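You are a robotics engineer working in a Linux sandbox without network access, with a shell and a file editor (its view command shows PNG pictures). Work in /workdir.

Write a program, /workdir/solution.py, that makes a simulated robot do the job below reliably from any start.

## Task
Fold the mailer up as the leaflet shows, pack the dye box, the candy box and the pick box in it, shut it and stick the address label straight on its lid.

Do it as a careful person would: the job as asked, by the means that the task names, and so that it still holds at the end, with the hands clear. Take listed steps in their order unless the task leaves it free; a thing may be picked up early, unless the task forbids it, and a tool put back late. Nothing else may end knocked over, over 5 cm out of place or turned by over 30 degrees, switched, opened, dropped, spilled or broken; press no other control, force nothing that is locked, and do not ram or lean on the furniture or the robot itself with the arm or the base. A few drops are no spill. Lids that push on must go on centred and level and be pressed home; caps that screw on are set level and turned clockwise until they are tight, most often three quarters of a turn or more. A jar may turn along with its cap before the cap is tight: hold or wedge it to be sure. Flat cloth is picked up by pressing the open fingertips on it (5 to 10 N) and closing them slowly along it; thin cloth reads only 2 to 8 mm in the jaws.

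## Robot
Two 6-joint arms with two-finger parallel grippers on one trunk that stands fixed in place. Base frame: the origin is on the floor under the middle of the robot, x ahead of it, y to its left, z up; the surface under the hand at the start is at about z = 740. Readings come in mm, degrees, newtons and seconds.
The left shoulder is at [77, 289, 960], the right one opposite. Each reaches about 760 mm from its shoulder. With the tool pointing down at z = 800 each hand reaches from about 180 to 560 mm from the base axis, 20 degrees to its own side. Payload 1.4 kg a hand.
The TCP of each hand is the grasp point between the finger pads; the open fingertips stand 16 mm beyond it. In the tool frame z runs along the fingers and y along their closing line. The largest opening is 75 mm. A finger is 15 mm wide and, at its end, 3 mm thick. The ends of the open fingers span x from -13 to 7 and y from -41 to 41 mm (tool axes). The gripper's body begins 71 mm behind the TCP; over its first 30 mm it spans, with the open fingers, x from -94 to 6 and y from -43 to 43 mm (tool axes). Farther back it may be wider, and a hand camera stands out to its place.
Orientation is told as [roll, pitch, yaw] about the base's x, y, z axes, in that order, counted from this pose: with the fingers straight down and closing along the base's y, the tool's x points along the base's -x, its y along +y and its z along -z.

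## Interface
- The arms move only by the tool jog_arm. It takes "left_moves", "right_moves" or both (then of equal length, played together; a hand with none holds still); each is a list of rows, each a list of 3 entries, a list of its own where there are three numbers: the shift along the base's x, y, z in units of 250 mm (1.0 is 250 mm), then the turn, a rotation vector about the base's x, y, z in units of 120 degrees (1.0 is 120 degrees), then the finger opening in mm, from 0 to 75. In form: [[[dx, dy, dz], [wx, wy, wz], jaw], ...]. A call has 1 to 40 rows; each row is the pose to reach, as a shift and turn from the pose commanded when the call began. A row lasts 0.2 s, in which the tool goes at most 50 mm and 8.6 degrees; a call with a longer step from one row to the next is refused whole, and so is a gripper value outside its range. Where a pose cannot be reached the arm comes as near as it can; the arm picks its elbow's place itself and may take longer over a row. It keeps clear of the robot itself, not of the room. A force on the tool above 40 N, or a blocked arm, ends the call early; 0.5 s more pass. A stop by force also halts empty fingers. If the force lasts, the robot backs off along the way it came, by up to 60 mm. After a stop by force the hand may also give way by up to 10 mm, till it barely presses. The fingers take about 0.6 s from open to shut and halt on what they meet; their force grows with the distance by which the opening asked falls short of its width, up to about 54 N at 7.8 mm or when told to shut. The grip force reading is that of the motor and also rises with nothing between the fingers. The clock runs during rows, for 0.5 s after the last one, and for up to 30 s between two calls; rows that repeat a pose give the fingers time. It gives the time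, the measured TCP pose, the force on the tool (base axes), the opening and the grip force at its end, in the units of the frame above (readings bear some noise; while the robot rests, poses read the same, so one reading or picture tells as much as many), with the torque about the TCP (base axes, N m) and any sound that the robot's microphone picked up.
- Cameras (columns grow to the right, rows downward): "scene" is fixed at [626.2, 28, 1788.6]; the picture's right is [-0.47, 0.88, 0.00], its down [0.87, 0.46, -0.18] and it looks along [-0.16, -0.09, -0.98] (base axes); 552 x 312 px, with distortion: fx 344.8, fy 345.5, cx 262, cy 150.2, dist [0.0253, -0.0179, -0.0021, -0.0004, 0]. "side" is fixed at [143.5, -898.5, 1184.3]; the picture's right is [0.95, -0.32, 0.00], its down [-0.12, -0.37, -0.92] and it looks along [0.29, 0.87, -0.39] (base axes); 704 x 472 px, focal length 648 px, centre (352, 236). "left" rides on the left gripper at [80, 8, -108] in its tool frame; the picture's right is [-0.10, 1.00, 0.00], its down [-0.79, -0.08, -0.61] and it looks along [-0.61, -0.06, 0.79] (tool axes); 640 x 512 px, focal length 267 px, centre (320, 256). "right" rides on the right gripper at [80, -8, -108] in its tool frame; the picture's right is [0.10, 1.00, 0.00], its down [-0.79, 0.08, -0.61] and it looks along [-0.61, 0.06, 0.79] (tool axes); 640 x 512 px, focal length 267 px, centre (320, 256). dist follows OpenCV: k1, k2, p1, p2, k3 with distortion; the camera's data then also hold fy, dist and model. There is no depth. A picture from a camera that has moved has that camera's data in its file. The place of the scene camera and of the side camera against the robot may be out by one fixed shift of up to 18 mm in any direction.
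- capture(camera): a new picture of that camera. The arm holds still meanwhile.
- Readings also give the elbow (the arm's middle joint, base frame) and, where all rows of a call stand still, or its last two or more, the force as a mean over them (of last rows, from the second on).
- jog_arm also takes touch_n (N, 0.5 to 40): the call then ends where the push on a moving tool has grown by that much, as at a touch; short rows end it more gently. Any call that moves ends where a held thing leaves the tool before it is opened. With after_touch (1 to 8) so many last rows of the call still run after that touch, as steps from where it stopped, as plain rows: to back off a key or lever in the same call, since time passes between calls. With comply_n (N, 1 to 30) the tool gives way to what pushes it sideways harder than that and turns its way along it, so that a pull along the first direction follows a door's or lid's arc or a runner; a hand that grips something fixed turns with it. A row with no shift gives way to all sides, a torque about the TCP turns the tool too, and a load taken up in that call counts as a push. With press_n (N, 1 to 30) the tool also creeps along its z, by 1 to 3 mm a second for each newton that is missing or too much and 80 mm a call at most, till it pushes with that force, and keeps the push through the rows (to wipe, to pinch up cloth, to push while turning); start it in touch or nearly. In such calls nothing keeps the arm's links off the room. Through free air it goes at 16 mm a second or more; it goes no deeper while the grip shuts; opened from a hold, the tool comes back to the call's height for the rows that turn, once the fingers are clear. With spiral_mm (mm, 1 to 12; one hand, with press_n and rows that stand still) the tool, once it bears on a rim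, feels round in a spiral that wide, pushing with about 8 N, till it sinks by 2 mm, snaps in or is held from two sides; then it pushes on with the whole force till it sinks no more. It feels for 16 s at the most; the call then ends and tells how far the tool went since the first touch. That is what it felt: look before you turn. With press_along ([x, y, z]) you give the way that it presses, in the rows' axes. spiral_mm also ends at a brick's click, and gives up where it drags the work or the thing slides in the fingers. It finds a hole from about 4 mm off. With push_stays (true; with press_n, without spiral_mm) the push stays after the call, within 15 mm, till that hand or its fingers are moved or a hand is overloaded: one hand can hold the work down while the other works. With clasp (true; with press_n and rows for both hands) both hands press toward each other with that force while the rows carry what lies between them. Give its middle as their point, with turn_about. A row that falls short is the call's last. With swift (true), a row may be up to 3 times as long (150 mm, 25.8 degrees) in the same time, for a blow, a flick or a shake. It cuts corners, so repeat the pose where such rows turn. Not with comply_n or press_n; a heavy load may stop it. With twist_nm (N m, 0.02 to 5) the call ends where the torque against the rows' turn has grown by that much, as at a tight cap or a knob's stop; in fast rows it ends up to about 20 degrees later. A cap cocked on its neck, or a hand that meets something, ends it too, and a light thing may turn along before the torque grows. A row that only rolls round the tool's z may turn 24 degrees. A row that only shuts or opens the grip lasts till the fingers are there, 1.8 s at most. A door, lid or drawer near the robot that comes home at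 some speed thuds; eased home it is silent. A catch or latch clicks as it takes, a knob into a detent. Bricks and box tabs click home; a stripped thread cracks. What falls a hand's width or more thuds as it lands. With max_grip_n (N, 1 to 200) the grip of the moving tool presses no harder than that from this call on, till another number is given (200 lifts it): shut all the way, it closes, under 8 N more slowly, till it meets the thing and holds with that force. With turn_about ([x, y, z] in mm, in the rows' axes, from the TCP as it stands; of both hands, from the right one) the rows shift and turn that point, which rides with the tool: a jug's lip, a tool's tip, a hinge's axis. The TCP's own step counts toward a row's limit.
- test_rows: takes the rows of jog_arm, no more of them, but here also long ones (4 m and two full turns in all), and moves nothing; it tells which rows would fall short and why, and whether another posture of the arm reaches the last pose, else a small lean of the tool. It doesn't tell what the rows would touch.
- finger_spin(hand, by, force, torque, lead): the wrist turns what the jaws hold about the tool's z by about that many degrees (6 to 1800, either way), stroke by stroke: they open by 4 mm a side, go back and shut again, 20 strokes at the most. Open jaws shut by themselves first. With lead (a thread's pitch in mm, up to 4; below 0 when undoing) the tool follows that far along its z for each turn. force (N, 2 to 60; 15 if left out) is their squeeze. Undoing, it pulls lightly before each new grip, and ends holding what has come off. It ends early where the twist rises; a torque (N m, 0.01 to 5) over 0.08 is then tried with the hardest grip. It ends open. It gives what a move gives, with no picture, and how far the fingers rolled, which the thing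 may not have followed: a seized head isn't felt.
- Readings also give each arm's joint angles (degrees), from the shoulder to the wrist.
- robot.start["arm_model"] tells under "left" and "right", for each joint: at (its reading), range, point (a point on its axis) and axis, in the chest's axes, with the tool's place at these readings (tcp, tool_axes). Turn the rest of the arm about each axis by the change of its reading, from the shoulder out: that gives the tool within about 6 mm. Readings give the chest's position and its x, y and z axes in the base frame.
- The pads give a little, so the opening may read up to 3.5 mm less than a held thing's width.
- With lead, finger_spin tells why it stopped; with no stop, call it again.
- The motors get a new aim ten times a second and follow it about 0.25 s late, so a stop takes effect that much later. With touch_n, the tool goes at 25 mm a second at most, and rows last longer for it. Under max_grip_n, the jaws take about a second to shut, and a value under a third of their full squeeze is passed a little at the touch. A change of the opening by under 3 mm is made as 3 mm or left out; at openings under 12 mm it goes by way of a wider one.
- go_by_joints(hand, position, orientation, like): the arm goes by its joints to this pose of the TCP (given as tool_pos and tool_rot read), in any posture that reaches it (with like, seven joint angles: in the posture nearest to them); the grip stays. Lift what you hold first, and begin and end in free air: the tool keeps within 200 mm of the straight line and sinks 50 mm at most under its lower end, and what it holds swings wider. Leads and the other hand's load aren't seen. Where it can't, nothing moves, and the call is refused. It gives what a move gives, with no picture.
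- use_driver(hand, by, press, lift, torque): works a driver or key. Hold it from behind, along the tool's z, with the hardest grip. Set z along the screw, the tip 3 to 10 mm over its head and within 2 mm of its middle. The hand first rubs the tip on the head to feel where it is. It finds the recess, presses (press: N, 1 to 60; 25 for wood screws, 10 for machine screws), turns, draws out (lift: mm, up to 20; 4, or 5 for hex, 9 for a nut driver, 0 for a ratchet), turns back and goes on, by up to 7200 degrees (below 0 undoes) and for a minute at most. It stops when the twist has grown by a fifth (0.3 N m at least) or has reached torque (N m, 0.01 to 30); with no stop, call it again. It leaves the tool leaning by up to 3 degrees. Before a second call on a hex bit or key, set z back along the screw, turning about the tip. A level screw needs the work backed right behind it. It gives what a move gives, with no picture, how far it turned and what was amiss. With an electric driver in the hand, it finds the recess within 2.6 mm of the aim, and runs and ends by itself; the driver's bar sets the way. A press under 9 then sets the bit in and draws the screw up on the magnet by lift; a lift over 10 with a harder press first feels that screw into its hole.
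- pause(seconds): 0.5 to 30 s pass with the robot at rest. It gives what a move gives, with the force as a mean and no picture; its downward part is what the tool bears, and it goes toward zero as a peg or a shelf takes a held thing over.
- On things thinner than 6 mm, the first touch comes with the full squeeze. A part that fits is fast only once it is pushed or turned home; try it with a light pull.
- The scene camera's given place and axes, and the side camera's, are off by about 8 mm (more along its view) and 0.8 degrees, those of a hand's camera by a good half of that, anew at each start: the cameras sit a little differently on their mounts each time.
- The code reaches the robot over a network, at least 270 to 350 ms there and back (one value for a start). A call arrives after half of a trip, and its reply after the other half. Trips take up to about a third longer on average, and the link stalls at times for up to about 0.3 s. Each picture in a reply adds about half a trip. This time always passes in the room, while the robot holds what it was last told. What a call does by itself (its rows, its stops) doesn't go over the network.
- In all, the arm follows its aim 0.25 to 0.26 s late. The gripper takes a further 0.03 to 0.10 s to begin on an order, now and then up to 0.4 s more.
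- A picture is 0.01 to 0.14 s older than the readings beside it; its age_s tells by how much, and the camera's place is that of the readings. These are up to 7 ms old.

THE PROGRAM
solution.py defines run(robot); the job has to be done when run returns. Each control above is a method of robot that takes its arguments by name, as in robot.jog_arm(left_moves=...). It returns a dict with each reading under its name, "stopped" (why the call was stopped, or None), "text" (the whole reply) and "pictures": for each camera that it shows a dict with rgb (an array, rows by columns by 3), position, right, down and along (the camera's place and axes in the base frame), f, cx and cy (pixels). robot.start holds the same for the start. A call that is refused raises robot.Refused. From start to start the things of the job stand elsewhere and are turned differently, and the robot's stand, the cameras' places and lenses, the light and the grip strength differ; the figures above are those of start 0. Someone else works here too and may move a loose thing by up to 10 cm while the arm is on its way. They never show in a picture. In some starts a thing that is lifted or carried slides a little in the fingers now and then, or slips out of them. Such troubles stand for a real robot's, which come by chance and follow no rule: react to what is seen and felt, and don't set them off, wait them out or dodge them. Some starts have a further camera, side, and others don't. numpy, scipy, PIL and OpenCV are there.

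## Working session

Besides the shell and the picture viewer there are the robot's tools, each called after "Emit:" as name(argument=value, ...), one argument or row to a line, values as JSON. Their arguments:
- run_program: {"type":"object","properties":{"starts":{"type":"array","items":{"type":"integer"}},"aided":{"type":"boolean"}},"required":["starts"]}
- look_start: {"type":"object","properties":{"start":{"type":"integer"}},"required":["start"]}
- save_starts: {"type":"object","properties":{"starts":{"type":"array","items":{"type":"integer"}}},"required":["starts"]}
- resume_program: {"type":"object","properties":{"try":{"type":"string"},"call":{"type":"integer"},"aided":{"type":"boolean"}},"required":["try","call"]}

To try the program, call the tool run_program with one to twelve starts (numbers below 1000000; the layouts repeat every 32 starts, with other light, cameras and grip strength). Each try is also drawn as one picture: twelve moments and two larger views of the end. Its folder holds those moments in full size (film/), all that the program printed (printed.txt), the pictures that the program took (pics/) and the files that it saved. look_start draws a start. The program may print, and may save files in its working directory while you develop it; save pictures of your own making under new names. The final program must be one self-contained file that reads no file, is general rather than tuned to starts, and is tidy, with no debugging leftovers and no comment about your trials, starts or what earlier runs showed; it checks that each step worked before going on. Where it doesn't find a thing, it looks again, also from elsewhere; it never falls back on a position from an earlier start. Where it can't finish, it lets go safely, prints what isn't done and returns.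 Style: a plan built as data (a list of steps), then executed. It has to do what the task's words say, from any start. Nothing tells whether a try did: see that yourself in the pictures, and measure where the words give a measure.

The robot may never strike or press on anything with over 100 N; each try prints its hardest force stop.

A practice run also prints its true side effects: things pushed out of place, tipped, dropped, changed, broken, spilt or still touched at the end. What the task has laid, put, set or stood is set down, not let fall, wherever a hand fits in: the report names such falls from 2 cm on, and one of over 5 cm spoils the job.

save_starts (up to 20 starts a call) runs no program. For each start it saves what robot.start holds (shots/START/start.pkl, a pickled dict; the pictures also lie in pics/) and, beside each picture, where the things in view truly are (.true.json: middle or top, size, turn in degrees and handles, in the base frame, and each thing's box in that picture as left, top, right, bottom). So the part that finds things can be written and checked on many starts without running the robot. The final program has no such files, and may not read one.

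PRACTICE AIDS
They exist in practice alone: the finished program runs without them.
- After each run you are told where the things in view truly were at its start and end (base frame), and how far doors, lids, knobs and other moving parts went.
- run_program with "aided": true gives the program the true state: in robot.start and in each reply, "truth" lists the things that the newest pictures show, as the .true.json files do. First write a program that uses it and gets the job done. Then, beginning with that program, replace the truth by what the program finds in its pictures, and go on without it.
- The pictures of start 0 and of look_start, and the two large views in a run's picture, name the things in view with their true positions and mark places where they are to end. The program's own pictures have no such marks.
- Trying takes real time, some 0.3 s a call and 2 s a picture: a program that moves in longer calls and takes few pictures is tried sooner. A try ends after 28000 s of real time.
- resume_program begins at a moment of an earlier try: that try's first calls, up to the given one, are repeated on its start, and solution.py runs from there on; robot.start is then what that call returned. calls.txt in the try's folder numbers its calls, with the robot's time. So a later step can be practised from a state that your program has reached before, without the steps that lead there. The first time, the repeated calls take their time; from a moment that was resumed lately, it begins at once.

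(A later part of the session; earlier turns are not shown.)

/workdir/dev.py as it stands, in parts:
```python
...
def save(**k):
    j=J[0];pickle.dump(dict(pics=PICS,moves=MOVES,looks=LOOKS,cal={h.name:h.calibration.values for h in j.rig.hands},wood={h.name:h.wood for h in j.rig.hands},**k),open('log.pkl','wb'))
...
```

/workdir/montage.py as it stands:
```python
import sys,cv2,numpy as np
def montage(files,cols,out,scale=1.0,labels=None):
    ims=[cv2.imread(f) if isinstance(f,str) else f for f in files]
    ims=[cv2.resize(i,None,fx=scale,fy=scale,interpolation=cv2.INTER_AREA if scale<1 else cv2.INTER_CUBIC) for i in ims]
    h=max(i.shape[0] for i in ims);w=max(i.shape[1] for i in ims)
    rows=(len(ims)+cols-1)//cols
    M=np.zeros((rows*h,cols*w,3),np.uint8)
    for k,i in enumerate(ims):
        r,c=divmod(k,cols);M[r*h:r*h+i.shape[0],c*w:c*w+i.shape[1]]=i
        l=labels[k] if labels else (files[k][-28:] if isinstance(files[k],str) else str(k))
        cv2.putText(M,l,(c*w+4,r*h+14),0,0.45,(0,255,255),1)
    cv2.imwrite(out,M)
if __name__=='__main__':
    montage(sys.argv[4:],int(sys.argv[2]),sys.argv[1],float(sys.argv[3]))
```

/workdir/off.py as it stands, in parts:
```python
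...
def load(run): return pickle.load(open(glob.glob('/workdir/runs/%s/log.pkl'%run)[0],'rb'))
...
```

```bash
cd /workdir; cat src/i_fold.py
```

```text
# ---------------------------------------------------------------- folding: skills

def stroke(hand, leaf, angle, top, tilt):
    """Creases a panel upward: one finger holds the card down behind the hinge, the other turns the free edge up."""
    flat, span = angle < 6, leaf.length * polar(angle)[0]
    behind = leaf.gap if flat else min(9, 75 - span)
    wide, tilt, grip = min(75, span + behind + 7), tilt if flat else 1.5, leaf.length - 15 if flat else 0
    astride = leaf.astride(-tilt, wide, behind if flat else wide - span - 7, 9)
    hand.travel(astride.shifted(z=70))
    hand.go(astride.shifted(z=12))
    miss = np.clip(hand.miss(astride)[:2], -4, 4)

    def landed(jaw, height, grip=None, shoving=False):
        spot = leaf.astride(-tilt, jaw, behind, height, leaf.press, grip, shoving).shifted(*miss)
        return spot.centred() if flat else spot

    if not flat:
        hand.go(landed(wide, 9).pressing(0), speed=30, rest=1)
    height = 1.8 + hand.settle(landed(wide, 1.8))
    hand.go(landed(span + behind, height, grip, not flat), rest=8, max_grip_n=leaf.squeeze * (1.6 if angle > 22 else 1))
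    caught = angle > 22 or hand.opening > span - 8
    if caught:
        hand.go(*[leaf.astride(turned, hand.opening, behind, height, leaf.press, grip, turned > 0 or not flat)
                  for turned in np.r_[np.linspace(-tilt, 5, 8), 12:top:7, top]], spin=25, rest=1)
    if not caught or flat or not 1 < hand.opening < 0.6 * leaf.length:
        turned, jaw = top if caught else -tilt, hand.opening
        eased = leaf.astride(turned, jaw, behind, height + 1, 0, grip)
        hand.go(eased, eased, leaf.astride(turned, min(75, jaw + 12), behind, height + 2), rest=2, max_grip_n=leaf.squeeze)
        hand.go(leaf.astride(0.6 * turned, 75, behind, 35), leaf.astride(0, 75, behind, 90), max_grip_n=200)
        return
    hand.go(leaf.astride(0, 3, HALF, height + 1, 8, 0), rest=4, max_grip_n=200)
    hand.go(*[leaf.astride(turned, 3, HALF, height + 1 + turned / 30, 0.6 * leaf.press, 0) for turned in np.linspace(0, 25, 9)],
            spin=20, rest=3)
    hand.go(*[leaf.astride(turned, 3, HALF, height + 2, 2, 0) for turned in np.linspace(25, -10, 5)])
    hand.go(leaf.astride(-10, 24, 10, height + 5), rest=3)
    hand.go(leaf.astride(-5, 24, -5, height + 90))


def look_at_leaf(job, hand, leaf):
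    """Measures a panel's crease from above and in front, however the mailer is turned."""
    target = job.mailer.to_base(hand.mirror @ vec(*leaf.hinge, 0))
    spot = OVER_FRONT.shifted(-50, 64) if leaf.crease == "front wall" else ABOVE.shifted(-100, -92)
    job.look(hand, spot, {leaf.crease: (-2, 100)}, Frame(*target[:2]))
    return job.angle(leaf.crease)


def raise_leaf(job, hand, leaf, goal, top=44):
    """Strokes a panel up till it stays at an angle."""
    for tilt in (2.2, 3.4, 1.2, 4.6, 2.8, 0.4, 5.4, 1.8, 4.0, 2.4):
        if look_at_leaf(job, hand, leaf) >= goal:
            return
        try:
            stroke(hand, leaf, job.angle(leaf.crease), top, tilt)
        except Trouble as trouble:
            print(f"While stroking the {leaf.crease}: {trouble}")
            hand.grip(75, max_grip_n=200)
            hand.go(leaf.astride(0, 75, 0, 10), leaf.astride(0, 75, 0, 90), speed=80)
    raise Trouble(f"the {leaf.crease} does not come up")


def take_leaf(job, hand, leaf, radius, angle):
    """Pinches a panel that stands up, with the fingers at an angle near its own."""
    around = leaf.pinched(angle, radius, 40 if angle > 55 else 30)
    hand.travel(around.backed(55), rest=1)
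    hand.go(around, speed=80, rest=1)
    try:
        hand.pinch(leaf.pinched(angle, radius))
    except Trouble:
        hand.leave(30)
        raise


def best_handle(job, way):
    """The hand and the back ear by which the blank gets farthest along a way, and how far that is."""
    def progress(choice):
        hand, leaf = choice
        angle = job.angle(leaf.crease)
        hold = leaf.pinched(max(angle, 50), 30)
        start = hand.leeway([hold, hold.backed(55)] + (leaf.strokes() if angle < 42 else []))
        leeways = np.array([start] + [hand.leeway([hold], place) for place in way])
        count = int(np.argmax(np.append(leeways, -1) < 4)) - 1
        return count * (1 if angle < 42 else 2) + min(leeways[:count + 1].min(initial=60), 15) / 20, count

    choices = [(hand, back_ear(hand, sign, flip, lean)) for hand in job.rig.hands
               for sign in (1, -1) for lean in (25, -25, 12, -12, 0, 32, -32) for flip in (0, 180)]
    best = max(choices, key=progress)
    return *best, progress(best)[1]


def bring_blank(job, spots, slack=6):
    """Slides the blank, by a back ear, to a place for the work at these spots."""
    demand = mailer_demand(job, spots)
    goal = best_station(job, demand, job.mailer)
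    for _ in range(8):
        if demand.cost(job.mailer) < demand.cost(goal) + slack or job.mailer.distance(goal) + 3 * abs(wrap(goal.yaw - job.mailer.yaw)) < 16:
            return
        way = route(job, goal)
        hand, leaf, count = best_handle(job, way)
        if count < 1:
            raise Trouble("no ear of the blank is within reach")
        rest(hand.other)
        if look_at_leaf(job, hand, leaf) < 42:
            raise_leaf(job, hand, leaf, 45)
            continue
        angle = job.angle(leaf.crease) + 3
        take_leaf(job, hand, leaf, 30, angle)
        carry(job, hand, leaf.pinched(angle, 30), way[:count])
        hand.leave(22, 60)
        look_at_leaf(job, hand, leaf)
        slack = max(slack, 25)
    raise Trouble("the blank does not come to its place")


@contextmanager
def held_down(hand, spot):
    """The hand presses the card on the table meanwhile."""
    hand.travel(spot.pressing(0).shifted(z=90))
    hand.go(spot.pressing(0).shifted(z=14), rest=1)
    hand.settle(spot)
    yield
    hand.go(spot.pressing(0).shifted(z=90))
    rest(hand)


def lay_out(job):
    """Clears the boxes out of the way and brings the blank to where both hands can work on it."""
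    work = side_work(job) + tipping_work(job.rig.right) + front_stroke_work(job.rig.right)
    park_boxes(job, plan_places(job, work))
    bring_blank(job, work)


def fold_back_ear(job, hand):
    leaf = back_ear(hand)
    if hand.leeway(leaf.strokes()) < 8:
        leaf = back_ear(hand, lean=31)
    rest(hand.other)
    raise_leaf(job, hand, leaf, 44)
    if job.angle(leaf.crease) > 82:
        return
    with held_down(hand.other, ON_BASE):
        for _ in range(3):
            if look_at_leaf(job, hand, leaf) > 82:
                break
            hand.travel(ear_push(35, 62).shifted(z=70))
            hand.go(ear_push(35, 62))
            hand.go(*[ear_push(angle, force=max(0, angle - 70) / 13) for angle in np.linspace(50, 158, 9)], speed=50, rest=8)
            hand.go(*[ear_push(angle) for angle in (130, 100, 75)], ear_push(65, 70), ear_push(70, 120), speed=90)
    if look_at_leaf(job, hand, leaf) < 78:
        raise Trouble(f"the {leaf.crease} does not stay up")


def crease_inner_wall(job, hand):
    """Lifts the inner wall's edge a little, so that a finger gets under it later."""
    rest(hand.other)
    raise_leaf(job, hand, inner_wall(hand), 14)


def take_back_ear(hand, hold):
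    """Pinches a standing back ear at a spot."""
    around = hold.opened(30)
    hand.travel(around.backed(80))
    hand.go(around.backed(40))
    hand.go(around, speed=80, rest=1)
    hand.pinch(hold)


def crease_front_wall(job):
    """One hand presses the front wall on the table while the other tips the rest of the blank up by a back ear."""
    hand = min(job.rig.hands, key=lambda each: mailer_demand(job, tipping_work(each)).cost(job.mailer))
    crease = f"{hand.name} back ear"
    rest(hand.other)
    job.look(hand, ABOVE.shifted(20), {crease: (65, 105)})
    ear = job.angle(crease)
    take_back_ear(hand, tipped_up(0, ear))
    with held_down(hand.other, ON_FLAT_FRONT):
        try:
            hand.go(*[tipped_up(angle, ear) for angle in np.linspace(0, TIPPED_UP, 14)], speed=60, spin=25, rest=12)
        except Trouble as trouble:
            print(f"While tipping the blank up: {trouble}")
        hand.go(*[tipped_up(angle, ear) for angle in np.linspace(TIPPED_UP, 30, 7)], speed=80)
    hand.go(*[tipped_up(angle, ear) for angle in np.linspace(30, 0, 7)], speed=80, rest=1)
    hand.leave()
    if look_at_leaf(job, hand, front_wall()) < 10:
        raise Trouble("the front wall stays flat")


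def fold_front_wall(job):
    """Strokes the front wall up, then bends it well beyond upright and holds it there till the crease has set."""
    def cost(hand):
        demand = mailer_demand(job, front_wall_work(hand))
        return demand.cost(best_station(job, demand, job.mailer)) + mailer_demand(job, front_stroke_work(hand)).cost(job.mailer)

    hand = min(job.rig.hands[::-1], key=cost)
    rest(hand.other)
    if job.angle("front wall") < 48:
        if min(each.leeway([spot]) for each, spot in front_stroke_work(hand)) < 0:
            bring_blank(job, front_stroke_work(hand))
            rest(hand.other)
        look_at_leaf(job, hand, front_wall())
        rest(hand)
        with held_down(hand.other, ON_SIDE):
            raise_leaf(job, hand, front_wall(), 48, top=40)
    leaf = front_wall(20, 35)
    for _ in range(3):
        angle = look_at_leaf(job, hand, leaf)
        if angle > 80:
            return
        angle = max(angle, min(angle + 9, 80))
        take_leaf(job, hand, leaf, 34, angle)
        carry(job, hand, leaf.pinched(angle, 34), way_to_station(job, front_wall_work(hand)))
        hand.swing([leaf.pinched(turned, 34) for turned in np.linspace(angle, 148, 9)], 14, rest=6, push_stays=True)
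        job.rig.call("pause", seconds=30)
        hand.swing([leaf.pinched(turned, 34) for turned in np.linspace(148, 85, 6)], 8)
        job.mailer.angles[leaf.crease] = 85
        hand.nudge((0, 0, 12), speed=50, rest=1)
        hand.anchor()
        carry(job, hand, leaf.pinched(85, 34), way_to_station(job, ear_work(job)))
        hand.leave()
    raise Trouble("the front wall does not stay up")


def fold_front_ear(job, hand):
    crease = f"{hand.name} front ear"
    spans = {"front wall": (70, 100), crease: (-35, 110)}
    rest(hand)
    with held_down(hand.other, ON_SIDE):
        for _ in range(4):
            job.look(hand, OVER_FRONT, spans)
            angle = job.angle(crease)
            if angle > 80:
                return
            start = max(angle, 14)
            around = front_ear_hold(angle, 56, start)
            hand.go(around.shifted(z=80), around, rest=1)
            hand.go(front_ear_hold(start, 10), speed=20)
            hand.pinch(front_ear_hold(start))
            hand.go(*[front_ear_hold(turned) for turned in np.linspace(start, 158, 12)], rest=10)
            hand.go(*[front_ear_hold(turned) for turned in np.linspace(158, 87, 6)])
            hand.grip(24)
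            hand.go(front_ear_hold(87, 24).shifted(z=80))
            job.mailer.angles[crease] = 87
    raise Trouble(f"the {crease} does not stay folded")


def raise_back_wall(job, hand, goal):
    """Takes the back wall over from the other hand and swings it up to an angle by an ear. The hand then keeps it up."""
    crease, lean = f"{hand.name} back ear", 37 - goal
    if job.keeper is not hand:
        if not job.keeper:
            rest(hand.other)
        job.look(hand, BEFORE, {"back wall": (job.angle("back wall") - 20, job.angle("back wall") + 10)})
        first, ear = job.angle("back wall"), np.clip(job.angle(crease), 84, 92)
        take_back_ear(hand, back_ear_hold(first, lean, ear))
        keeper, job.keeper = job.keeper, hand
        if keeper:
            keeper.leave(distance=70)
            rest(keeper)
        hand.swing([back_ear_hold(wall, lean, np.interp(wall - first, (0, 20), (ear, 90))) for wall in np.linspace(first, goal, 7)],
                   8 if goal < 40 else 12, rest=5, push_stays=True)
        job.mailer.angles.update({"back wall": goal, crease: 90})


def set_back_wall_upright(job):
    """Sees that the back wall stands just short of upright, so that the side walls pass it, and swings it there if not."""
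    hand, hinge = job.keeper, vec(0, 59, HALF)
    for _ in range(4):
        job.look(hand.other, BEFORE, {"back wall": (50, 100)})
        if 80 < job.angle("back wall") < 88:
            return
        hold, turns = hand.spot(), map(rx, np.linspace(0, 85 - job.angle("back wall"), 5))
        hand.swing([replace(hold, tip=hinge + turn @ (hold.tip - hinge), turn=turn @ hold.turn) for turn in turns], 12, rest=5, push_stays=True)
    if job.angle("back wall") < 76:
        raise Trouble("the back wall does not come up")


def roll(job, hand):
    """Rolls a side wall over the two ears, pushing near its top so that both creases there break."""
    def cost(shift):
        return mailer_demand(job, done_by(hand, [spot.shifted(v=shift) for spot in ROLL_START])).cost(job.mailer) + abs(shift) / 2

    shift = min((0, -10, -20, 15, 30), key=cost)
    above, beside, low, under = (spot.shifted(v=shift) for spot in ROLL_START)
    hand.travel(above)
    hand.go(beside)
    hand.go(low, speed=60, rest=2)
    hand.go(under, *ROLL_UP, speed=60, rest=1)
    job.mailer.angles.update({f"{hand.name} {part}": angle for part, angle in zip(WALL_PARTS, (50, 35, 70))})
    hand.go(*ROLL_IN, speed=35, rest=1)


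def press_home(hand):
    """The fingers squeeze a rolled wall's tabs to their slots and ease off; then the palm presses the wall down."""
    heard = hand.go(on_rolled(30, 34), on_rolled(20), speed=25, rest=1)
    for ease in (7, 11, 5, 15, 7):
        heard += hand.go(replace(on_rolled(9), grip=0), speed=25, rest=4, max_grip_n=200)
        if hand.opening < 6:
            raise Trouble("the wall has not come along")
        if hand.opening < 10:
            heard += hand.grip(0, 3, max_grip_n=ease)
            height = 29
            while heard.count("click") < 2 and hand.force < 27 and height > 12:
                heard += hand.go(replace(on_rolled(9, height, 10), grip=0), speed=15, rest=2)
                height -= min(3, (33 - hand.force) / 6)
        if heard.count("click") > (ease == 7):
            hand.grip(20, max_grip_n=200)
            hand.go(on_rolled(20), on_rolled(20, 95), speed=80)
            return
        heard += hand.go(on_rolled(hand.opening + 5), speed=30, rest=1, max_grip_n=200)
    raise Trouble("its tabs do not click")


def roll_wall(job, hand, hold):
    """Rolls a side wall, again if need be, while the other hand keeps its hold on the mailer."""
    for attempt in range(4):
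        hold()
        job.look(hand, BEFORE.shifted(70), {f"{hand.name} {part}": (0, 95) for part in WALL_PARTS if attempt})
        try:
            roll(job, hand)
            press_home(hand)
            job.mailer.angles.update(rolled(hand))
            return
        except Trouble as trouble:
            print(f"While rolling the {hand.name} wall: {trouble}")
        hand.leave(40, 85)
    raise Trouble(f"the {hand.name} wall does not click home")


def take_wall(hand, spot, back):
    """Takes hold of a standing wall from above."""
    hand.travel(spot.opened(34).backed(back))
    hand.go(spot.opened(34).backed(42), rest=1)
    hand.go(spot.opened(34), speed=80, rest=1)
    hand.pinch(spot)
    hand.go(spot.pressing(8), rest=1)


def release_wall(hand):
    hand.grip(30)
    hand.nudge(-60 * hand.aim[1][:, 2], speed=100)
    rest(hand)


def fold_right_wall(job):
    left, right = job.rig.hands
    roll_wall(job, right, lambda: left.grip(0, rest=6, press_n=12, press_along=DOWN, push_stays=True))
    job.keeper = None


def fold_left_wall(job):
    left, right = job.rig.hands
    job.look(right, BEFORE)
    take_wall(right, ON_WALL, 85)
    if left.opening < 10:
        left.grip(20)
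        left.anchor()
        left.go(left.spot().shifted(z=70), left.spot().shifted(90, -20, 90), speed=80)
    rest(left)
    carry(job, right, ON_WALL, way_to_station(job, roll_work(left)))
    roll_wall(job, left, lambda: right.go(ON_WALL.pressing(8), rest=1))
    rest(left)
    carry(job, right, ON_WALL, straight_way(job.mailer, job.folded))
    release_wall(right)


def bring_mailer(job):
    """Slides the folded mailer back to its place for packing and shutting, if it has strayed. Tells whether it had."""
    mailer, goal = job.mailer, job.folded
    now, best = (min(hand.leeway([spot], place) for hand, spot in closing_work(job)) for place in (mailer, goal))
    if mailer.distance(goal) < 30 and mailer.x > goal.x - 14 and abs(wrap(mailer.yaw - goal.yaw)) < 9 and now > min(-2, best - 9):
        return False
    hand = max(job.rig.hands, key=lambda each: min(each.leeway([ON_WALL], place) for place in (mailer, goal)))
    rest(hand.other)
    take_wall(hand, ON_WALL, 85)
    carry(job, hand, ON_WALL, straight_way(mailer, goal))
    release_wall(hand)
    return True
```

```bash
cd /workdir; ls runs/143_start317/pics | grep png | tail -32 | tr '\n' ' '; python3 - <<'E'
from PIL import Image, ImageDraw
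import glob
fs=sorted(glob.glob('runs/143_start317/pics/*.png'))[-16:]
W=Image.new('RGB',(1600,1280))
for i,f in enumerate(fs):
    im=Image.open(f).convert('RGB'); im.thumbnail((400,320))
    W.paste(im,((i%4)*400,(i//4)*320))
    ImageDraw.Draw(W).text(((i%4)*400+5,(i//4)*320+5),f.split('/')[-1],fill='yellow')
W.save('m317.png')
E
```

```text
105_left.png 107_left.png 117_left.png 119_left.png 122_left.png 124_left.png 137_left.png 140_left.png 143_left.png 156_left.png 171_left.png 189_left.png 191_left.png 201_left.png 205_right.png 218_right.png 232_right.png 251_right.png 256_right.png 263_right.png 267_right.png 269_right.png 282_right.png 285_left.png 293_left.png 299_left.png 304_left.png 306_left.png 318_left.png 321_right.png 341_left.png 364_left.png 
```

View /workdir/m317.png

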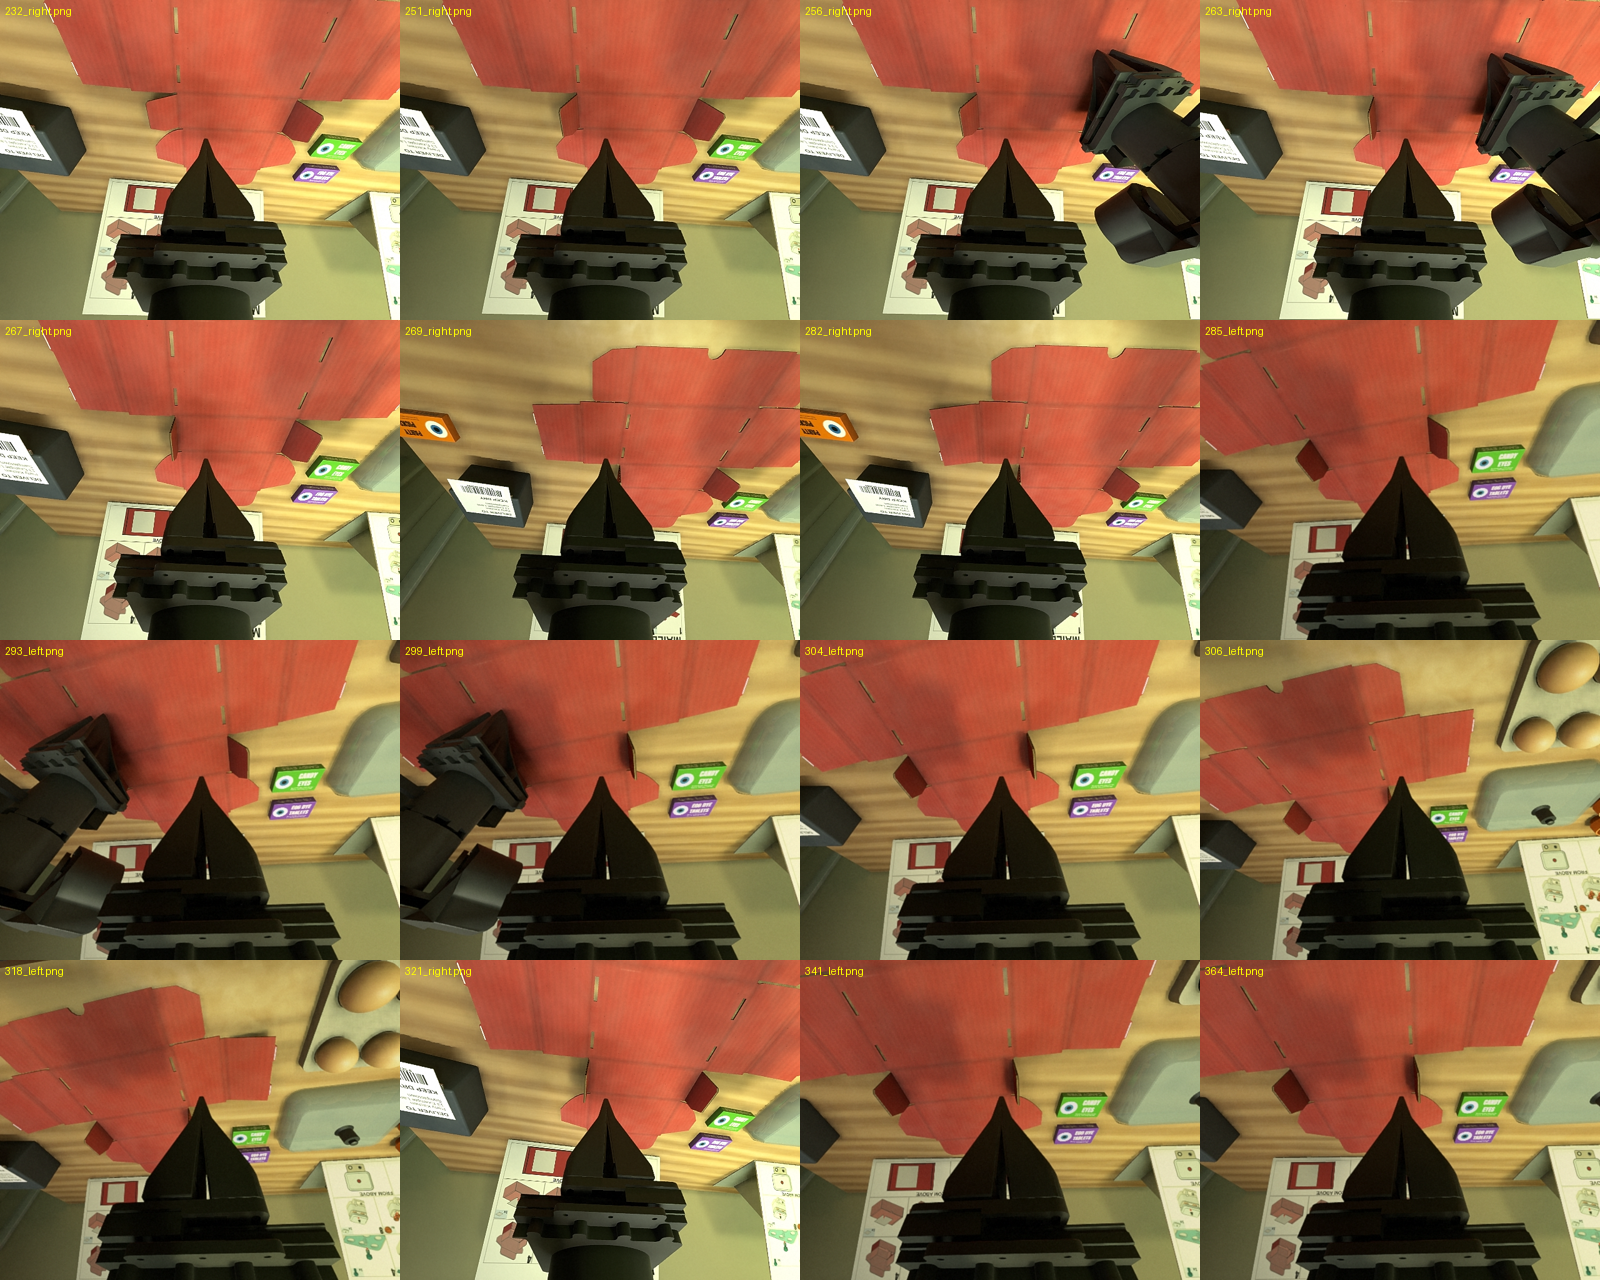

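```bash
cd /workdir; ls -d runs/*_start* | awk -F'_start' '{print $2%32, $0}' | sort -n | awk '$1==29||$1==14||$1==17||$1==20||$1==23||$1==24||$1==26||$1==28||$1==31' | tr '\n' ';'; echo; cat dry.py | head -80; cat pack.py; ls shots | tr '\n' ' '; cat src/e_rig.py
```

```text
14 runs/108_start14;14 runs/133_start46;14 runs/136_start78;14 runs/137_start78;17 runs/134_start49;17 runs/136_start81;17 runs/137_start81;17 runs/139_start81;17 runs/140_start81;20 runs/134_start52;20 runs/135_start20;23 runs/134_start55;23 runs/138_start119;24 runs/134_start56;24 runs/137_start88;24 runs/138_start120;24 runs/142_start280;26 runs/113_start26;26 runs/134_start58;26 runs/138_start122;26 runs/139_start122;26 runs/140_start122;28 runs/006_start28;28 runs/008_start28;28 runs/009_start28;28 runs/010_start28;28 runs/011_start28;28 runs/012_start28;28 runs/013_start28;28 runs/014_start28;28 runs/015_start28;28 runs/016_start28;28 runs/017_start28;28 runs/018_start28;28 runs/019_start28;28 runs/020_start28;28 runs/021_start28;28 runs/022_start28;28 runs/023_start28;28 runs/024_start28;28 runs/025_start28;28 runs/026_start28;28 runs/027_start28;28 runs/028_start28;28 runs/029_start28;28 runs/030_start28;28 runs/031_start28;28 runs/032_start28;28 runs/033_start28;28 runs/034_start28;28 runs/035_start28;28 runs/036_start28;28 runs/037_start28;28 runs/038_start28;28 runs/039_start28;28 runs/040_start28;28 runs/041_start28;28 runs/042_start28;28 runs/043_start28;28 runs/044_start28;28 runs/045_start28;28 runs/046_start28;28 runs/047_start28;28 runs/048_start28;28 runs/049_start28;28 runs/050_start28;28 runs/051_start28;28 runs/052_start28;28 runs/053_start28;28 runs/054_start28;28 runs/055_start28;28 runs/056_start28;28 runs/057_start28;28 runs/058_start28;28 runs/059_start28;28 runs/060_start28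;28 runs/061_start28;28 runs/062_start28;28 runs/063_start28;28 runs/064_start28;28 runs/065_start28;28 runs/066_start28;28 runs/067_start28;28 runs/068_start28;28 runs/069_start28;28 runs/070_start28;28 runs/071_start28;28 runs/072_start28;28 runs/073_start28;28 runs/074_start28;28 runs/075_start28;28 runs/076_start28;28 runs/077_start28;28 runs/078_start28;28 runs/079_start28;28 runs/080_start28;28 runs/081_start28;28 runs/082_start28;28 runs/083_start28;28 runs/084_start28;28 runs/085_start28;28 runs/086_start28;28 runs/087_start28;28 runs/088_start28;28 runs/089_start28;28 runs/090_start28;28 runs/091_start28;28 runs/092_start28;28 runs/093_start28;28 runs/094_start28;28 runs/095_start28;28 runs/096_start28;28 runs/097_start28;28 runs/098_start28;28 runs/099_start28;28 runs/100_start28;28 runs/101_start28;28 runs/102_start28;28 runs/103_start28;28 runs/104_start28;28 runs/105_start28;28 runs/106_start28;28 runs/107_start28;28 runs/109_start28;28 runs/111_start28;28 runs/112_start28;28 runs/113_start28;28 runs/114_start28;28 runs/132_start28;28 runs/135_start28;29 runs/108_start29;29 runs/113_start29;29 runs/134_start61;29 runs/135_start29;29 runs/142_start285;29 runs/143_start317;31 runs/113_start31;31 runs/134_start63;31 runs/136_start95;31 runs/137_start95;31 runs/139_start95;31 runs/140_start95;31 runs/142_start287;
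"""dry run with an ideal robot: reach, clearances, call counts (development only)"""
from off import *
import io,contextlib
class Ideal:
    class Refused(Exception): pass
    def __init__(s,read): s.start=s.r={k:v for k,v in read.items() if k not in('pictures','truth')};s.r['time']=0;s.n=0;s.job=None;s.log=[];s.width=2.2;s.quiet=False
    def put(s,h,p,R,jaw):
        s.r=dict(s.r);s.r[h+'_tool_pos']=list(p);s.r[h+'_tool_rot']=list(Rotation.from_matrix(R@LEVEL).as_euler('xyz',degrees=True));s.r[h+'_opening']=jaw;s.r['stopped']=None;s.r['text']='';s.r['heard']='' if s.quiet else 'click, click'
    def jog_arm(s,**k):
        s.n+=1
        for hand in s.job.rig.hands:
            rows=k.get(hand.name+'_moves')
            if not rows: continue
            p0,R0=hand.aim;where=[f.name for f in __import__('traceback').extract_stack() if f.filename.endswith('job.py') and f.name not in('send','call','follow','go','perform')]
            s.quiet=False
            g,l=arm_solids(hand.other);other=np.vstack([*g,dense(g[-3:],30)]);card=s.job.mailer.surface();prev=(vec(0,0,0),UPRIGHT)
            for d,w,jaw in rows:
                d,W=vec(*d)*250,rotation(vec(*w)*120);p,R=p0+d,W@R0
                if np.linalg.norm(d-prev[0])>50.01 or np.linalg.norm(rotation_vector(W@prev[1].T))>8.6: s.log.append(('STEP',where[-2:],-99))
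                prev=d,W;s.r['time']+=.2
                q=inverse(hand.side,p,R);pt,Rt,_=hand.calibration.true_pose(q)
                if leeway(hand.side,p,R)<1.01: s.log.append(('reach '+hand.name[0],where[-2:],leeway(hand.side,p,R)))
                for tag,pts,lim in (('other',other,25),('clutter',s.job.rig.clutter,8),('card',card,10 if where[-1]=='travel' else -99),('slab',SLABP,8)):
                    x=gap(pts,hand.side,pt,Rt,jaw) if len(pts) else 99
                    if x<lim: s.log.append((tag+' '+hand.name[0],where[-2:],x))
                x=wgap(dense(s.job.mailer.polygons(),10),hand.side,pt,Rt)
                if x<15: s.log.append(('WRIST '+hand.name[0],where[-2:],x))
            if set(where)&{'move_box','put_in_mailer'}: width=s.box
            else: width=9 if 'press_home' in where else 2.2
            s.put(hand.name,p,R,max(jaw,width) if jaw==0 else jaw);s.r[hand.name+'_contact_force']=[0,0,0]
        s.r['time']+=.9;return s.r
    def go_by_joints(s,**k): s.n+=1;return s.r
    def pause(s,seconds): s.r['time']+=seconds;return s.r
def wgap(points,side,position,axes):
    wrist=position-axes@WRIST;out=np.cross(axes[:,2],(300*side-wrist[1],wrist[0]-60,0));out/=np.linalg.norm(out)
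    l=(points-wrist)@out;r=np.linalg.norm(points-wrist-l[:,None]*out,axis=1)
    return clearance(np.abs(l-52)-52,r-34)
SLABP=corners((166,140,110),range(-450,451,25),(855,))
job.Rig.shoot=lambda s,h=None:(setattr(s.robot,'n',s.robot.n+1),V())[1]
class V:
    open=1
    def hide(s,*a): pass
    def cover(s,*a): return -1 if 'take_label' in [f.name for f in __import__('traceback').extract_stack()] else 1
job.box_colour=lambda v,n:1
job.locate=lambda views,m,spans,far=False:(m.changed(),1)
_st=job.stroke
def stroke(hand,leaf,angle,top,tilt):
    _st(hand,leaf,angle,top,tilt);hand.rig.mailer.angles[leaf.crease]=18 if angle<6 else 31 if angle<22 else 60
job.stroke=stroke
_tu=job.crease_front_wall
def crease_front_wall(j):
    j.mailer.angles['front wall']=30;_tu(j)
PLAN[6]=(PLAN[6][0],crease_front_wall,())
job.Hand.push=lambda s:vec(0,0,-20)
_ep=job.ear_push
_mb=job.move_box
def move_box(j,hand,name,*a,**k):
    j.rig.robot.box=BOXES[name][1]-1;return _mb(j,hand,name,*a,**k)
job.move_box=move_box
_pm=job.put_in_mailer
def put_in_mailer(j,hand,name):
    j.rig.robot.box=BOXES[name][1]-1;return _pm(j,hand,name)
job.put_in_mailer=put_in_mailer
job.sits_well=lambda *a:(True,0)
job.bare=lambda v:0
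job.white=lambda v,l=0:0
job.find_label_over=lambda v,m,h:Frame(m.x+(12 if h>100 else 3),m.y,m.yaw+3)
job.print=lambda *a:None
def lim(j,hand,name):
    j.picture(hand,INTO);return 1000*(j.mailer.distance(j.boxes[name])<60),0
job.look_into_mailer=lim
def dry(s,scenes=pickle.load(open('v/scenes.pkl','rb')),last=99):
    r=Ideal(pickle.load(open('/workdir/shots/28/start.pkl','rb')));j=Job(r);r.job=j
    b,j.boxes,j.label,j.table=copy.deepcopy(scenes[s]);j.mailer.put(b);j.rig.clutter=j.table.clutter()
    job.find_box=lambda v,name,c:j.boxes[name];job.find_label=lambda v,c:j.label
    look=job.look_at_leaf
    def look_at_leaf(j,hand,leaf):
        if 'ear' in leaf.crease and hand.other.spot().tip[2]<20 and getattr(j,'seen',None)==leaf.crease: j.mailer.angles[leaf.crease]=87
        j.seen=leaf.crease if hand.other.spot().tip[2]<20 else None
        return look(j,hand,leaf)
"""writes solution.py = job.py embedded + dev logging (development only)"""
import sys
args=sys.argv[1] if len(sys.argv)>1 else 'attempts=2'
src=open('/workdir/job.py').read();dev=open('/workdir/dev.py').read().replace("sys.path.insert(0,'/workdir')\n","")
open('/workdir/solution.py','w').write("import sys,types\nSRC=%r\n_m=types.ModuleType('job');sys.modules['job']=_m;exec(compile(SRC,'job.py','exec'),_m.__dict__)\n"%src+dev+"\ndef run(robot): main(robot,%s)\n"%args)
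0 1 10 11 12 13 14 15 16 17 18 19 2 20 21 22 23 24 25 26 27 28 29 3 30 31 4 5 6 7 8 9 

# ---------------------------------------------------------------- the robot and its cameras

REST = Spot((340, 0, 200))                  # in HOME
HOME = Frame(330, 0)
CAMERA = vec(0, -80, 124)                   # from the fingertips of an unturned hand
SIGHT = vec(0, 0.24, -0.97)                 # through the middle of what the gripper leaves open


def arm_solids(hand):
    """The hand and its arm as convex sets of points."""
    position, axes, joints = hand.true_pose()
    ball = np.vstack([np.eye(3), -np.eye(3), corners((-1, 1), (-1, 1), (-1, 1)) / math.sqrt(3)])
    links = [np.vstack([joints[i] + ball * radius, joints[i + 1] + ball * radius]) for i, radius in ((1, 65), (2, 55), (3, 50))]
    return [part @ axes.T + position for part in gripper_parts(hand.opening)], links


def find_fingertips(views):
    """The pixels of the two open fingertips: the dark wedges that stay the same in all of a hand's pictures."""
    brightest = np.max([view.rgb[190:270, 200:440, 0] for view in views], axis=0).astype(np.float32)
    fine = cv2.resize(brightest, None, fx=4, fy=4, interpolation=cv2.INTER_CUBIC)
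    dark = fine < (np.percentile(fine, 3) + np.median(fine[:40])) / 2
    tips = []
    for first in (0, 480):
        blobs, _ = ndimage.label(dark[:, first:first + 480])
        rows, columns = np.nonzero(blobs == np.bincount(blobs[-1], minlength=2)[1:].argmax() + 1)
        if len(rows) < 2000 or rows.min() == 0:
            return None
        tips.append((first + columns[rows < rows.min() + 6].mean(), rows.min()))
    return (vec(*tips) - 1.5) / 4 + (200, 190)


def looking_at(target, turn, distance):
    """The spot from which the hand's camera has the target in plain view."""
    return Spot(vec(*target) - turn @ (SIGHT * distance + CAMERA), turn)


class Rig:
    """The robot: its two hands, its latest readings and its cameras."""

    def __init__(self, robot, mailer):
        self.robot, self.last, self.mailer, self.clutter = robot, robot.start, mailer, np.zeros((0, 3))
        self.left, self.right = self.hands = Hand(self, "left", mailer), Hand(self, "right", mailer)

    def obstacles(self, hand):
        """Points on what a hand may run into: the mailer, the other hand, what stands on the table and the robot itself."""
        gripper, links = arm_solids(hand.other)
        return np.vstack([self.mailer.surface(), *gripper, dense(gripper[-3:], 40), links[-1], self.clutter, FOOT, SHOULDERS])

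    def call(self, control, **arguments):
        try:
            reply = getattr(self.robot, control)(**arguments)
        except self.robot.Refused as refusal:
            raise Trouble(f"{control} was refused: {refusal}") from refusal
        self.last = reply if "left_tool_pos" in reply else self.last
        return reply

    def shoot(self, hand=None):
        """A picture from a hand's camera or the scene camera, with the robot itself left out."""
        name = hand.name if hand else "scene"
        view = View(self.call("capture", camera=name)["pictures"][name])
        if hand:
            view.side, view.wood, view.angles, view.given = hand.side, hand.wood, hand.angles(), copy.copy(view)
            view.position, view.axes = hand.calibration.camera_pose(view)
        for each in self.hands:
            gripper, links = arm_solids(each)
            if each is hand:
                view.hide(gripper[:-1], 14)
            else:
                view.hide(gripper + links, 10)
        return view

    def calibrate(self, views, blank):
        """Finds how the arms truly stand, and the blank's place, from the hands' pictures of the flat blank."""
        shots = {1: [], -1: []}
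        for view in views:
            fitted, information, count = align(view, blank)
            if count > 90:
                covariance = 1.6 * np.linalg.inv(information + 1e-4 * np.eye(6)) + np.diag([0.6] * 3 + [0.08] * 3) ** 2
                shots[view.side].append((view, fitted, np.linalg.cholesky(np.linalg.inv(covariance)).T))
        if min(map(len, shots.values())) < 4:
            raise Trouble("the hands' cameras do not see enough of the blank")
        tips = {side: find_fingertips([view for view in views if view.side == side]) for side in shots}

        def misfit(values):
            errors, turn = [], rz(values[38])
            for side, own in zip(shots, values[:36].reshape(2, 18)):
                arm = Calibration(side, Calibration.USUAL + own * Calibration.SPREAD)
                if tips[side] is not None:
                    errors.append((arm.fingertip_pixels(shots[side][0][0]) - tips[side]).ravel() / 0.6)
                for view, fitted, weight in shots[side]:
                    position, axes = arm.camera_pose(view)
                    position = blank.origin + turn.T @ (position - blank.origin - vec(*values[36:38], 0))
                    errors.append(weight @ np.r_[position - fitted.position, rotation_vector(turn.T @ axes @ fitted.axes.T)])
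            return np.concatenate(errors)

        values, prior = np.zeros(39), np.diag([1.0] * 36 + [0.0] * 3)
        for scale in (100, 6, 2, 2):
            errors = misfit(values)
            slopes = np.array([(misfit(values + step) - errors) / 0.01 for step in np.eye(39) * 0.01]).T
            weighted = slopes.T / np.sqrt(1 + (errors / scale) ** 2)
            values -= np.linalg.solve(weighted @ slopes + prior, weighted @ errors + prior @ values)
        for hand, own in zip(self.hands, values[:36].reshape(2, 18)):
            hand.calibration = Calibration(hand.side, Calibration.USUAL + own * Calibration.SPREAD)
            for view in views:
                if view.side == hand.side:
                    view.position, view.axes = hand.calibration.camera_pose(view)
        blank.put(Frame(blank.x + values[36], blank.y + values[37], blank.yaw + values[38]))
```

```bash
cd /workdir; cat off.py; ls runs/141_start128; head -50 runs/141_start128/steps.txt; python3 - <<'E'
import pickle
L=pickle.load(open('runs/141_start128/log.pkl','rb'))
print(type(L),len(L))
x=L[300] if isinstance(L,list) else None
print(type(x)); print(str(x)[:1500])
E
```

```text
"""offline helpers (development only)"""
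import sys,pickle,glob,time
sys.path.insert(0,'/workdir')
import numpy as np,cv2,job,truths
from job import *
from montage import montage
np.set_printoptions(precision=1,suppress=True,linewidth=200)
class Fake:
    class Refused(Exception): pass
    def __init__(s,read): s.start=read
    def capture(s,camera): return {**s.p['read'],'pictures':{camera:{'rgb':rgb(s.p),**s.p['pic']}}}
def rgb(p): return cv2.imdecode(p['png'],1) if 'png' in p else p['pic']['rgb']
def load(run): return pickle.load(open(glob.glob('/workdir/runs/%s/log.pkl'%run)[0],'rb'))
def rig_of(L=None,m=None,cal=True):
    read=L['pics'][0]['read'] if L else pickle.load(open('/workdir/shots/28/start.pkl','rb'))
    rig=Rig(Fake(read),m or Mailer())
    if L and 'cal' in L and cal:
        for h in rig.hands: h.calibration=Calibration(h.side,L['cal'][h.name]);h.wood=L.get('wood',{}).get(h.name)
    return rig
def view_of(rig,p):
    rig.robot.p=p;return rig.shoot(getattr(rig,p['cam'],None))
def true_blank(s):
    t=truths.truth(s%32)['mailer'];return Mailer(*t['centre'][:2],t['yaw'])
def drawn(view,polys,col=(0,255,255),im=None,s=1):
    if im is None:
        im=view.rgb[...,::-1].copy();im[view.open==0]//=2;im=cv2.resize(im,None,fx=s,fy=s,interpolation=cv2.INTER_CUBIC)
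    for p in polys:
        o=view.outline(p)
        if len(o): cv2.polylines(im,[(((o+.5)*s-.5)*8).astype(np.int32)],True,col,1,cv2.LINE_AA,3)
    return im
def survey108(s):
    L=load('108_start%d'%s);L['cal'],b=pickle.load(open('/workdir/v/cal108.pkl','rb'))[s];b=Mailer(*b);rig=rig_of(L,b)
    return rig,b,[view_of(rig,p) for p in L['pics'] if p['cam']!='scene']
def state(run,i):
    j,i,n,T=pickle.load(open(glob.glob('/workdir/states/%s_%02d_*.pkl'%(run,i))[0],'rb'));j.rig.robot=Fake(j.rig.last);return j
def angles(p): return {t['name'][7:]:t['now'] for t in p['truth'] or [] if t['name'].startswith('mailer ') and 'now' in t}
def moves(run,a,b,hand=None):
    """print the calls a..b: fingertip in the mailer's frame, push, opening"""
    L=load(run);rig=rig_of(L);ms=L['moves']
    for k,m in enumerate(ms):
        if a<=m['n']<=b:
            looks=[l for l in L['looks'] if L['pics'][l['pic']]['n']<m['n']]
            fr=looks[-1]['seen'] if looks else HOME;rig.last=m['read'];nxt=ms[min(k+1,len(ms)-1)];s=''
            for h in rig.hands:
                moved=k==0 or np.abs(vec(*m['read'][h.name+'_tool_pos'])-ms[k-1]['read'][h.name+'_tool_pos']).max()>.5 or abs(m['read'][h.name+'_opening']-ms[k-1]['read'][h.name+'_opening'])>.5
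                if (hand is None and moved) or h.name==hand:
                    h.frame=fr;h.aim=nxt['aim'][h.name];sp=h.spot()
                    s+=' %s tip %s jaw %.1f push %s F %s'%(h.name[0],sp.tip.round(1),h.opening,h.push().round(),vec(*m['read'][h.name+'_contact_force']).round())
            print(m['n'],'%.0f'%m['read']['time'],[w for w in m['where'] if w.split(':')[0] not in('go','follow','send','call')][-1],s,m['read'].get('heard') or '',str(m['read']['stopped'] or '')[:40])
def show_looks(run,pics,out='v/a.png',cols=2,scale=.8):
    L=load(run);rig=rig_of(L);ims=[]
    for i in pics:
        p=L['pics'][i];v=view_of(rig,p);ls=[l for l in L['looks'] if l['pic']==i]
        ims.append(drawn(v,(ls[0]['seen'] if ls else p['mailer']).polygons()) if p['cam'] in('left','right') else v.rgb[...,::-1].copy())
    montage(ims,cols,out,scale,['%d n%d %s'%(i,L['pics'][i]['n'],L['pics'][i]['cam']) for i in pics])
def looks(run):
    L=load(run)
    print(' | '.join('%d n%d %.2f '%(l['pic'],L['pics'][l['pic']]['n'],l['share'])+' '.join('%s %.0f/%.0f'%(''.join(w[0] for w in n.split()),l['seen'].angles[n],angles(L['pics'][l['pic']]).get(n,np.nan)) for n in l['spans']) for l in L['looks']))
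calls.txt
film
film.png
log.pkl
pics
printed.txt
solution.py
steps.txt
0 survey n45 t77 M 516,-45,79 d-6,-1,0 
1 lay_out n172 t352 M 426,-53,-95 d-2,-2,0 LBE=69
2 fold_back_ear n236 t481 M 423,-50,-94 d-4,-1,-0 RBE=88
3 crease_inner_wall n249 t508 M 418,-50,-93 d-6,-1,-0 RIW=19
4 fold_back_ear n267 t544 M 421,-52,-93 d-3,-3,-0 LBE=87
5 crease_inner_wall n282 t572 M 417,-48,-93 d-7,-0,1 LIW=19
6 crease_front_wall n304 t624 M 425,-48,-95 d-3,-0,-1 
7 fold_front_wall n349 t746 M 406,-36,-92 d-4,0,-0 RFE=-24 FW=83
8 fold_front_ear n367 t796 M 405,-38,-92 d-5,-1,-0 RFE=88 LFE=-22
9 fold_front_ear n384 t841 M 406,-36,-92 d-5,-0,1 LFE=88
10 raise_back_wall n391 t856 M 402,-37,-93 d-9,-1,0 
11 raise_back_wall n402 t878 M 404,-36,-93 d-7,-0,0 BW=26
12 raise_back_wall n413 t899 M 404,-36,-93 d-8,1,-0 BW=57
13 set_back_wall_upright n415 t901 M 415,-37,-93 d-5,1,1 BW=86
14 fold_right_wall n429 t934 M 415,-38,-93 d-6,0,1 
15 fold_left_wall n464 t1006 M 393,-75,-99 d-31,2,-8 ROW=90 RWT=81 RIW=100 FW=89 LFE=76
16 pack_box n487 t1052 M 393,-77,-98 d-9,-2,1 LWT=82 LOW=90 LIW=98 LFE=90
17 pack_box n510 t1101 M 393,-77,-98 d-9,-2,1 
18 pack_box n534 t1149 M 395,-75,-98 d-7,0,1 
19 fold_wing n556 t1203 M 395,-74,-98 d-7,-1,0 RLW=88
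20 fold_wing n578 t1258 M 393,-76,-99 d-7,-0,-1 
21 fold_flap n607 t1331 M 393,-80,-97 d-7,-5,-0 LLW=88
22 shut_lid n634 t1398 M 393,-76,-100 d-6,-4,0 L=91 TF=89
23 take_label n645 t1427 M 393,-76,-100 d-6,-4,0 
24 stick_label n664 t1472 M 391,-73,-99 d-8,-1,1 
25 press_label n697 t1530 M 395,-76,-97 d-7,-0,-0 
<class 'dict'> 5
<class 'NoneType'>
None
```

```bash
cd /workdir; cat > settle_stats.py <<'E'
from off import *
import os,re
for d in sorted(glob.glob('runs/1[34][0-9]_start*')):
    if not os.path.exists(d+'/log.pkl') or int(d[5:8])<134: continue
    try: L=load(d[5:])
    except Exception as e: continue
    out=[];prev=None
    for m in L['moves']:
        w=[x.split(':')[0] for x in m['where']]
        key=tuple(w)
        if 'settle' in w and 'held_down' in w:
            F=max(np.linalg.norm(m['read'][h+'_contact_force']) for h in('left','right'))
            tag=[x for x in w if x.startswith(('crease','fold'))][0]
            if tag=='crease_front_wall': out.append('%s%.0f%s'%('| ' if key!=prev else '',F,'STOP' if m['read']['stopped'] else ''))
        elif m['read']['stopped']: out.append('[%s:%s]'%('/'.join(x for x in w if x not in('go','follow','send','call','main','perform','run'))[-50:],str(m['read']['stopped'])[:60]))
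        prev=key
    st=[l for l in open(d+'/steps.txt') if 'crease_front' in l] if os.path.exists(d+'/steps.txt') else []
    print(d[5:],int(d.split('start')[1])%32,' '.join(out),st[0].split('M')[1][:14] if st else '')
E
timeout 300 python3 settle_stats.py 2>&1 | cut -c1-260; for r in 134_start61 135_start29; do cat runs/$r/steps.txt; cat runs/$r/printed.txt | cut -c1-200| head -20; done
```

```text
134_start49 17  
134_start50 18  
134_start52 20  
134_start53 21  
134_start54 22  
134_start55 23  
134_start56 24  
134_start57 25  
134_start58 26  
134_start61 29  
134_start62 30  
134_start63 31  
135_start0 0 | 17 22 24 [fold_right_wall/roll_wall/roll:stopped in row 16 (right hand): the held thing left the tool] [fold_right_wall/roll_wall/press_home:stopped in row 3 (right hand): the held thing left the tool;] 
135_start15 15 | 21 27 28 [fold_right_wall/roll_wall/press_home:stopped in row 6 (right hand): the held thing left the tool;] [fold_right_wall/roll_wall/press_home:stopped in row 5 (right hand): the held thing left the tool;] 
135_start19 19 | 17 25 [fold_right_wall/roll_wall/roll:stopped in row 15 (right hand): the held thing left the tool] [fold_left_wall/roll_wall/press_home:stopped in row 6 (left hand): the held thing left the tool; ] 
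135_start2 2 | 18 25 29 [fold_front_wall/raise_leaf/stroke:stopped in row 12 (right hand): the held thing left the tool] [fold_right_wall/roll_wall/roll:stopped in row 16 (right hand): the held thing left the tool] [take_label:stopped in row 2 (right hand): th
135_start20 20 | 18 24 28 
135_start27 27 | 19 31 [fold_right_wall/roll_wall/roll:stopped in row 4 (right hand): the force on the tool passed ] 
Traceback (most recent call last):
  File "/workdir/settle_stats.py", line 13, in <module>
    tag=[x for x in w if x.startswith(('crease','fold'))][0]
        ~~~~~~~~~~~~~~~~~~~~~~~~~~~~~~~~~~~~~~~~~~~~~~~~~^^^
IndexError: list index out of range
0 survey n51 t82 M 326,-41,-88 d-5,3,1 
end M 326,-41,-88 d-5,3,1  real 123
0 survey n51 t84 M 327,-41,-88 d-4,3,1 
1 lay_out n152 t294 M 332,-2,-90 d-4,2,0 LBE=68
2 fold_back_ear n212 t415 M 333,2,-89 d-3,4,0 RBE=87
3 crease_inner_wall n225 t440 M 329,0,-88 d-4,1,0 RIW=19
4 fold_back_ear n244 t477 M 328,1,-87 d-5,2,1 LBE=87
5 crease_inner_wall n257 t502 M 326,2,-88 d-4,3,0 LIW=18
6 crease_front_wall n281 t552 M 338,2,-87 d-4,5,1 FW=28
7 fold_front_wall n326 t676 M 337,42,-91 d-3,5,0 RFE=-23 FW=84
8 fold_front_ear n343 t723 M 337,39,-91 d-3,2,0 RFE=88 LFE=-23
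9 fold_front_ear n361 t769 M 335,40,-90 d-4,4,1 LFE=88
10 raise_back_wall n368 t784 M 331,39,-91 d-8,3,0 
11 raise_back_wall n379 t805 M 334,39,-91 d-5,1,0 BW=28 LBE=90
12 raise_back_wall n390 t825 M 334,41,-91 d-6,3,-0 RBE=90 BW=56
13 set_back_wall_upright n392 t828 M 342,38,-91 d-6,1,1 BW=86
14 fold_right_wall n407 t862 M 343,40,-92 d-5,3,0 
15 fold_left_wall n442 t935 M 409,-34,-90 d-28,24,-11 RWT=80 ROW=90 RIW=100 BW=90 LFE=91 RLW=12
   sits_well p76 ('pick box', (np.True_, np.float64(2.0)))
   look 76 n 455 share 0.49 
16 pack_box n464 t979 M 421,-34,-90 d-6,2,-0 LIW=98 LWT=81
   sits_well p83 ('candy box', (np.True_, np.float64(-4.0)))cat: runs/134_start61/steps.txt: No such file or directory
cat: runs/135_start29/steps.txt: No such file or directory
```

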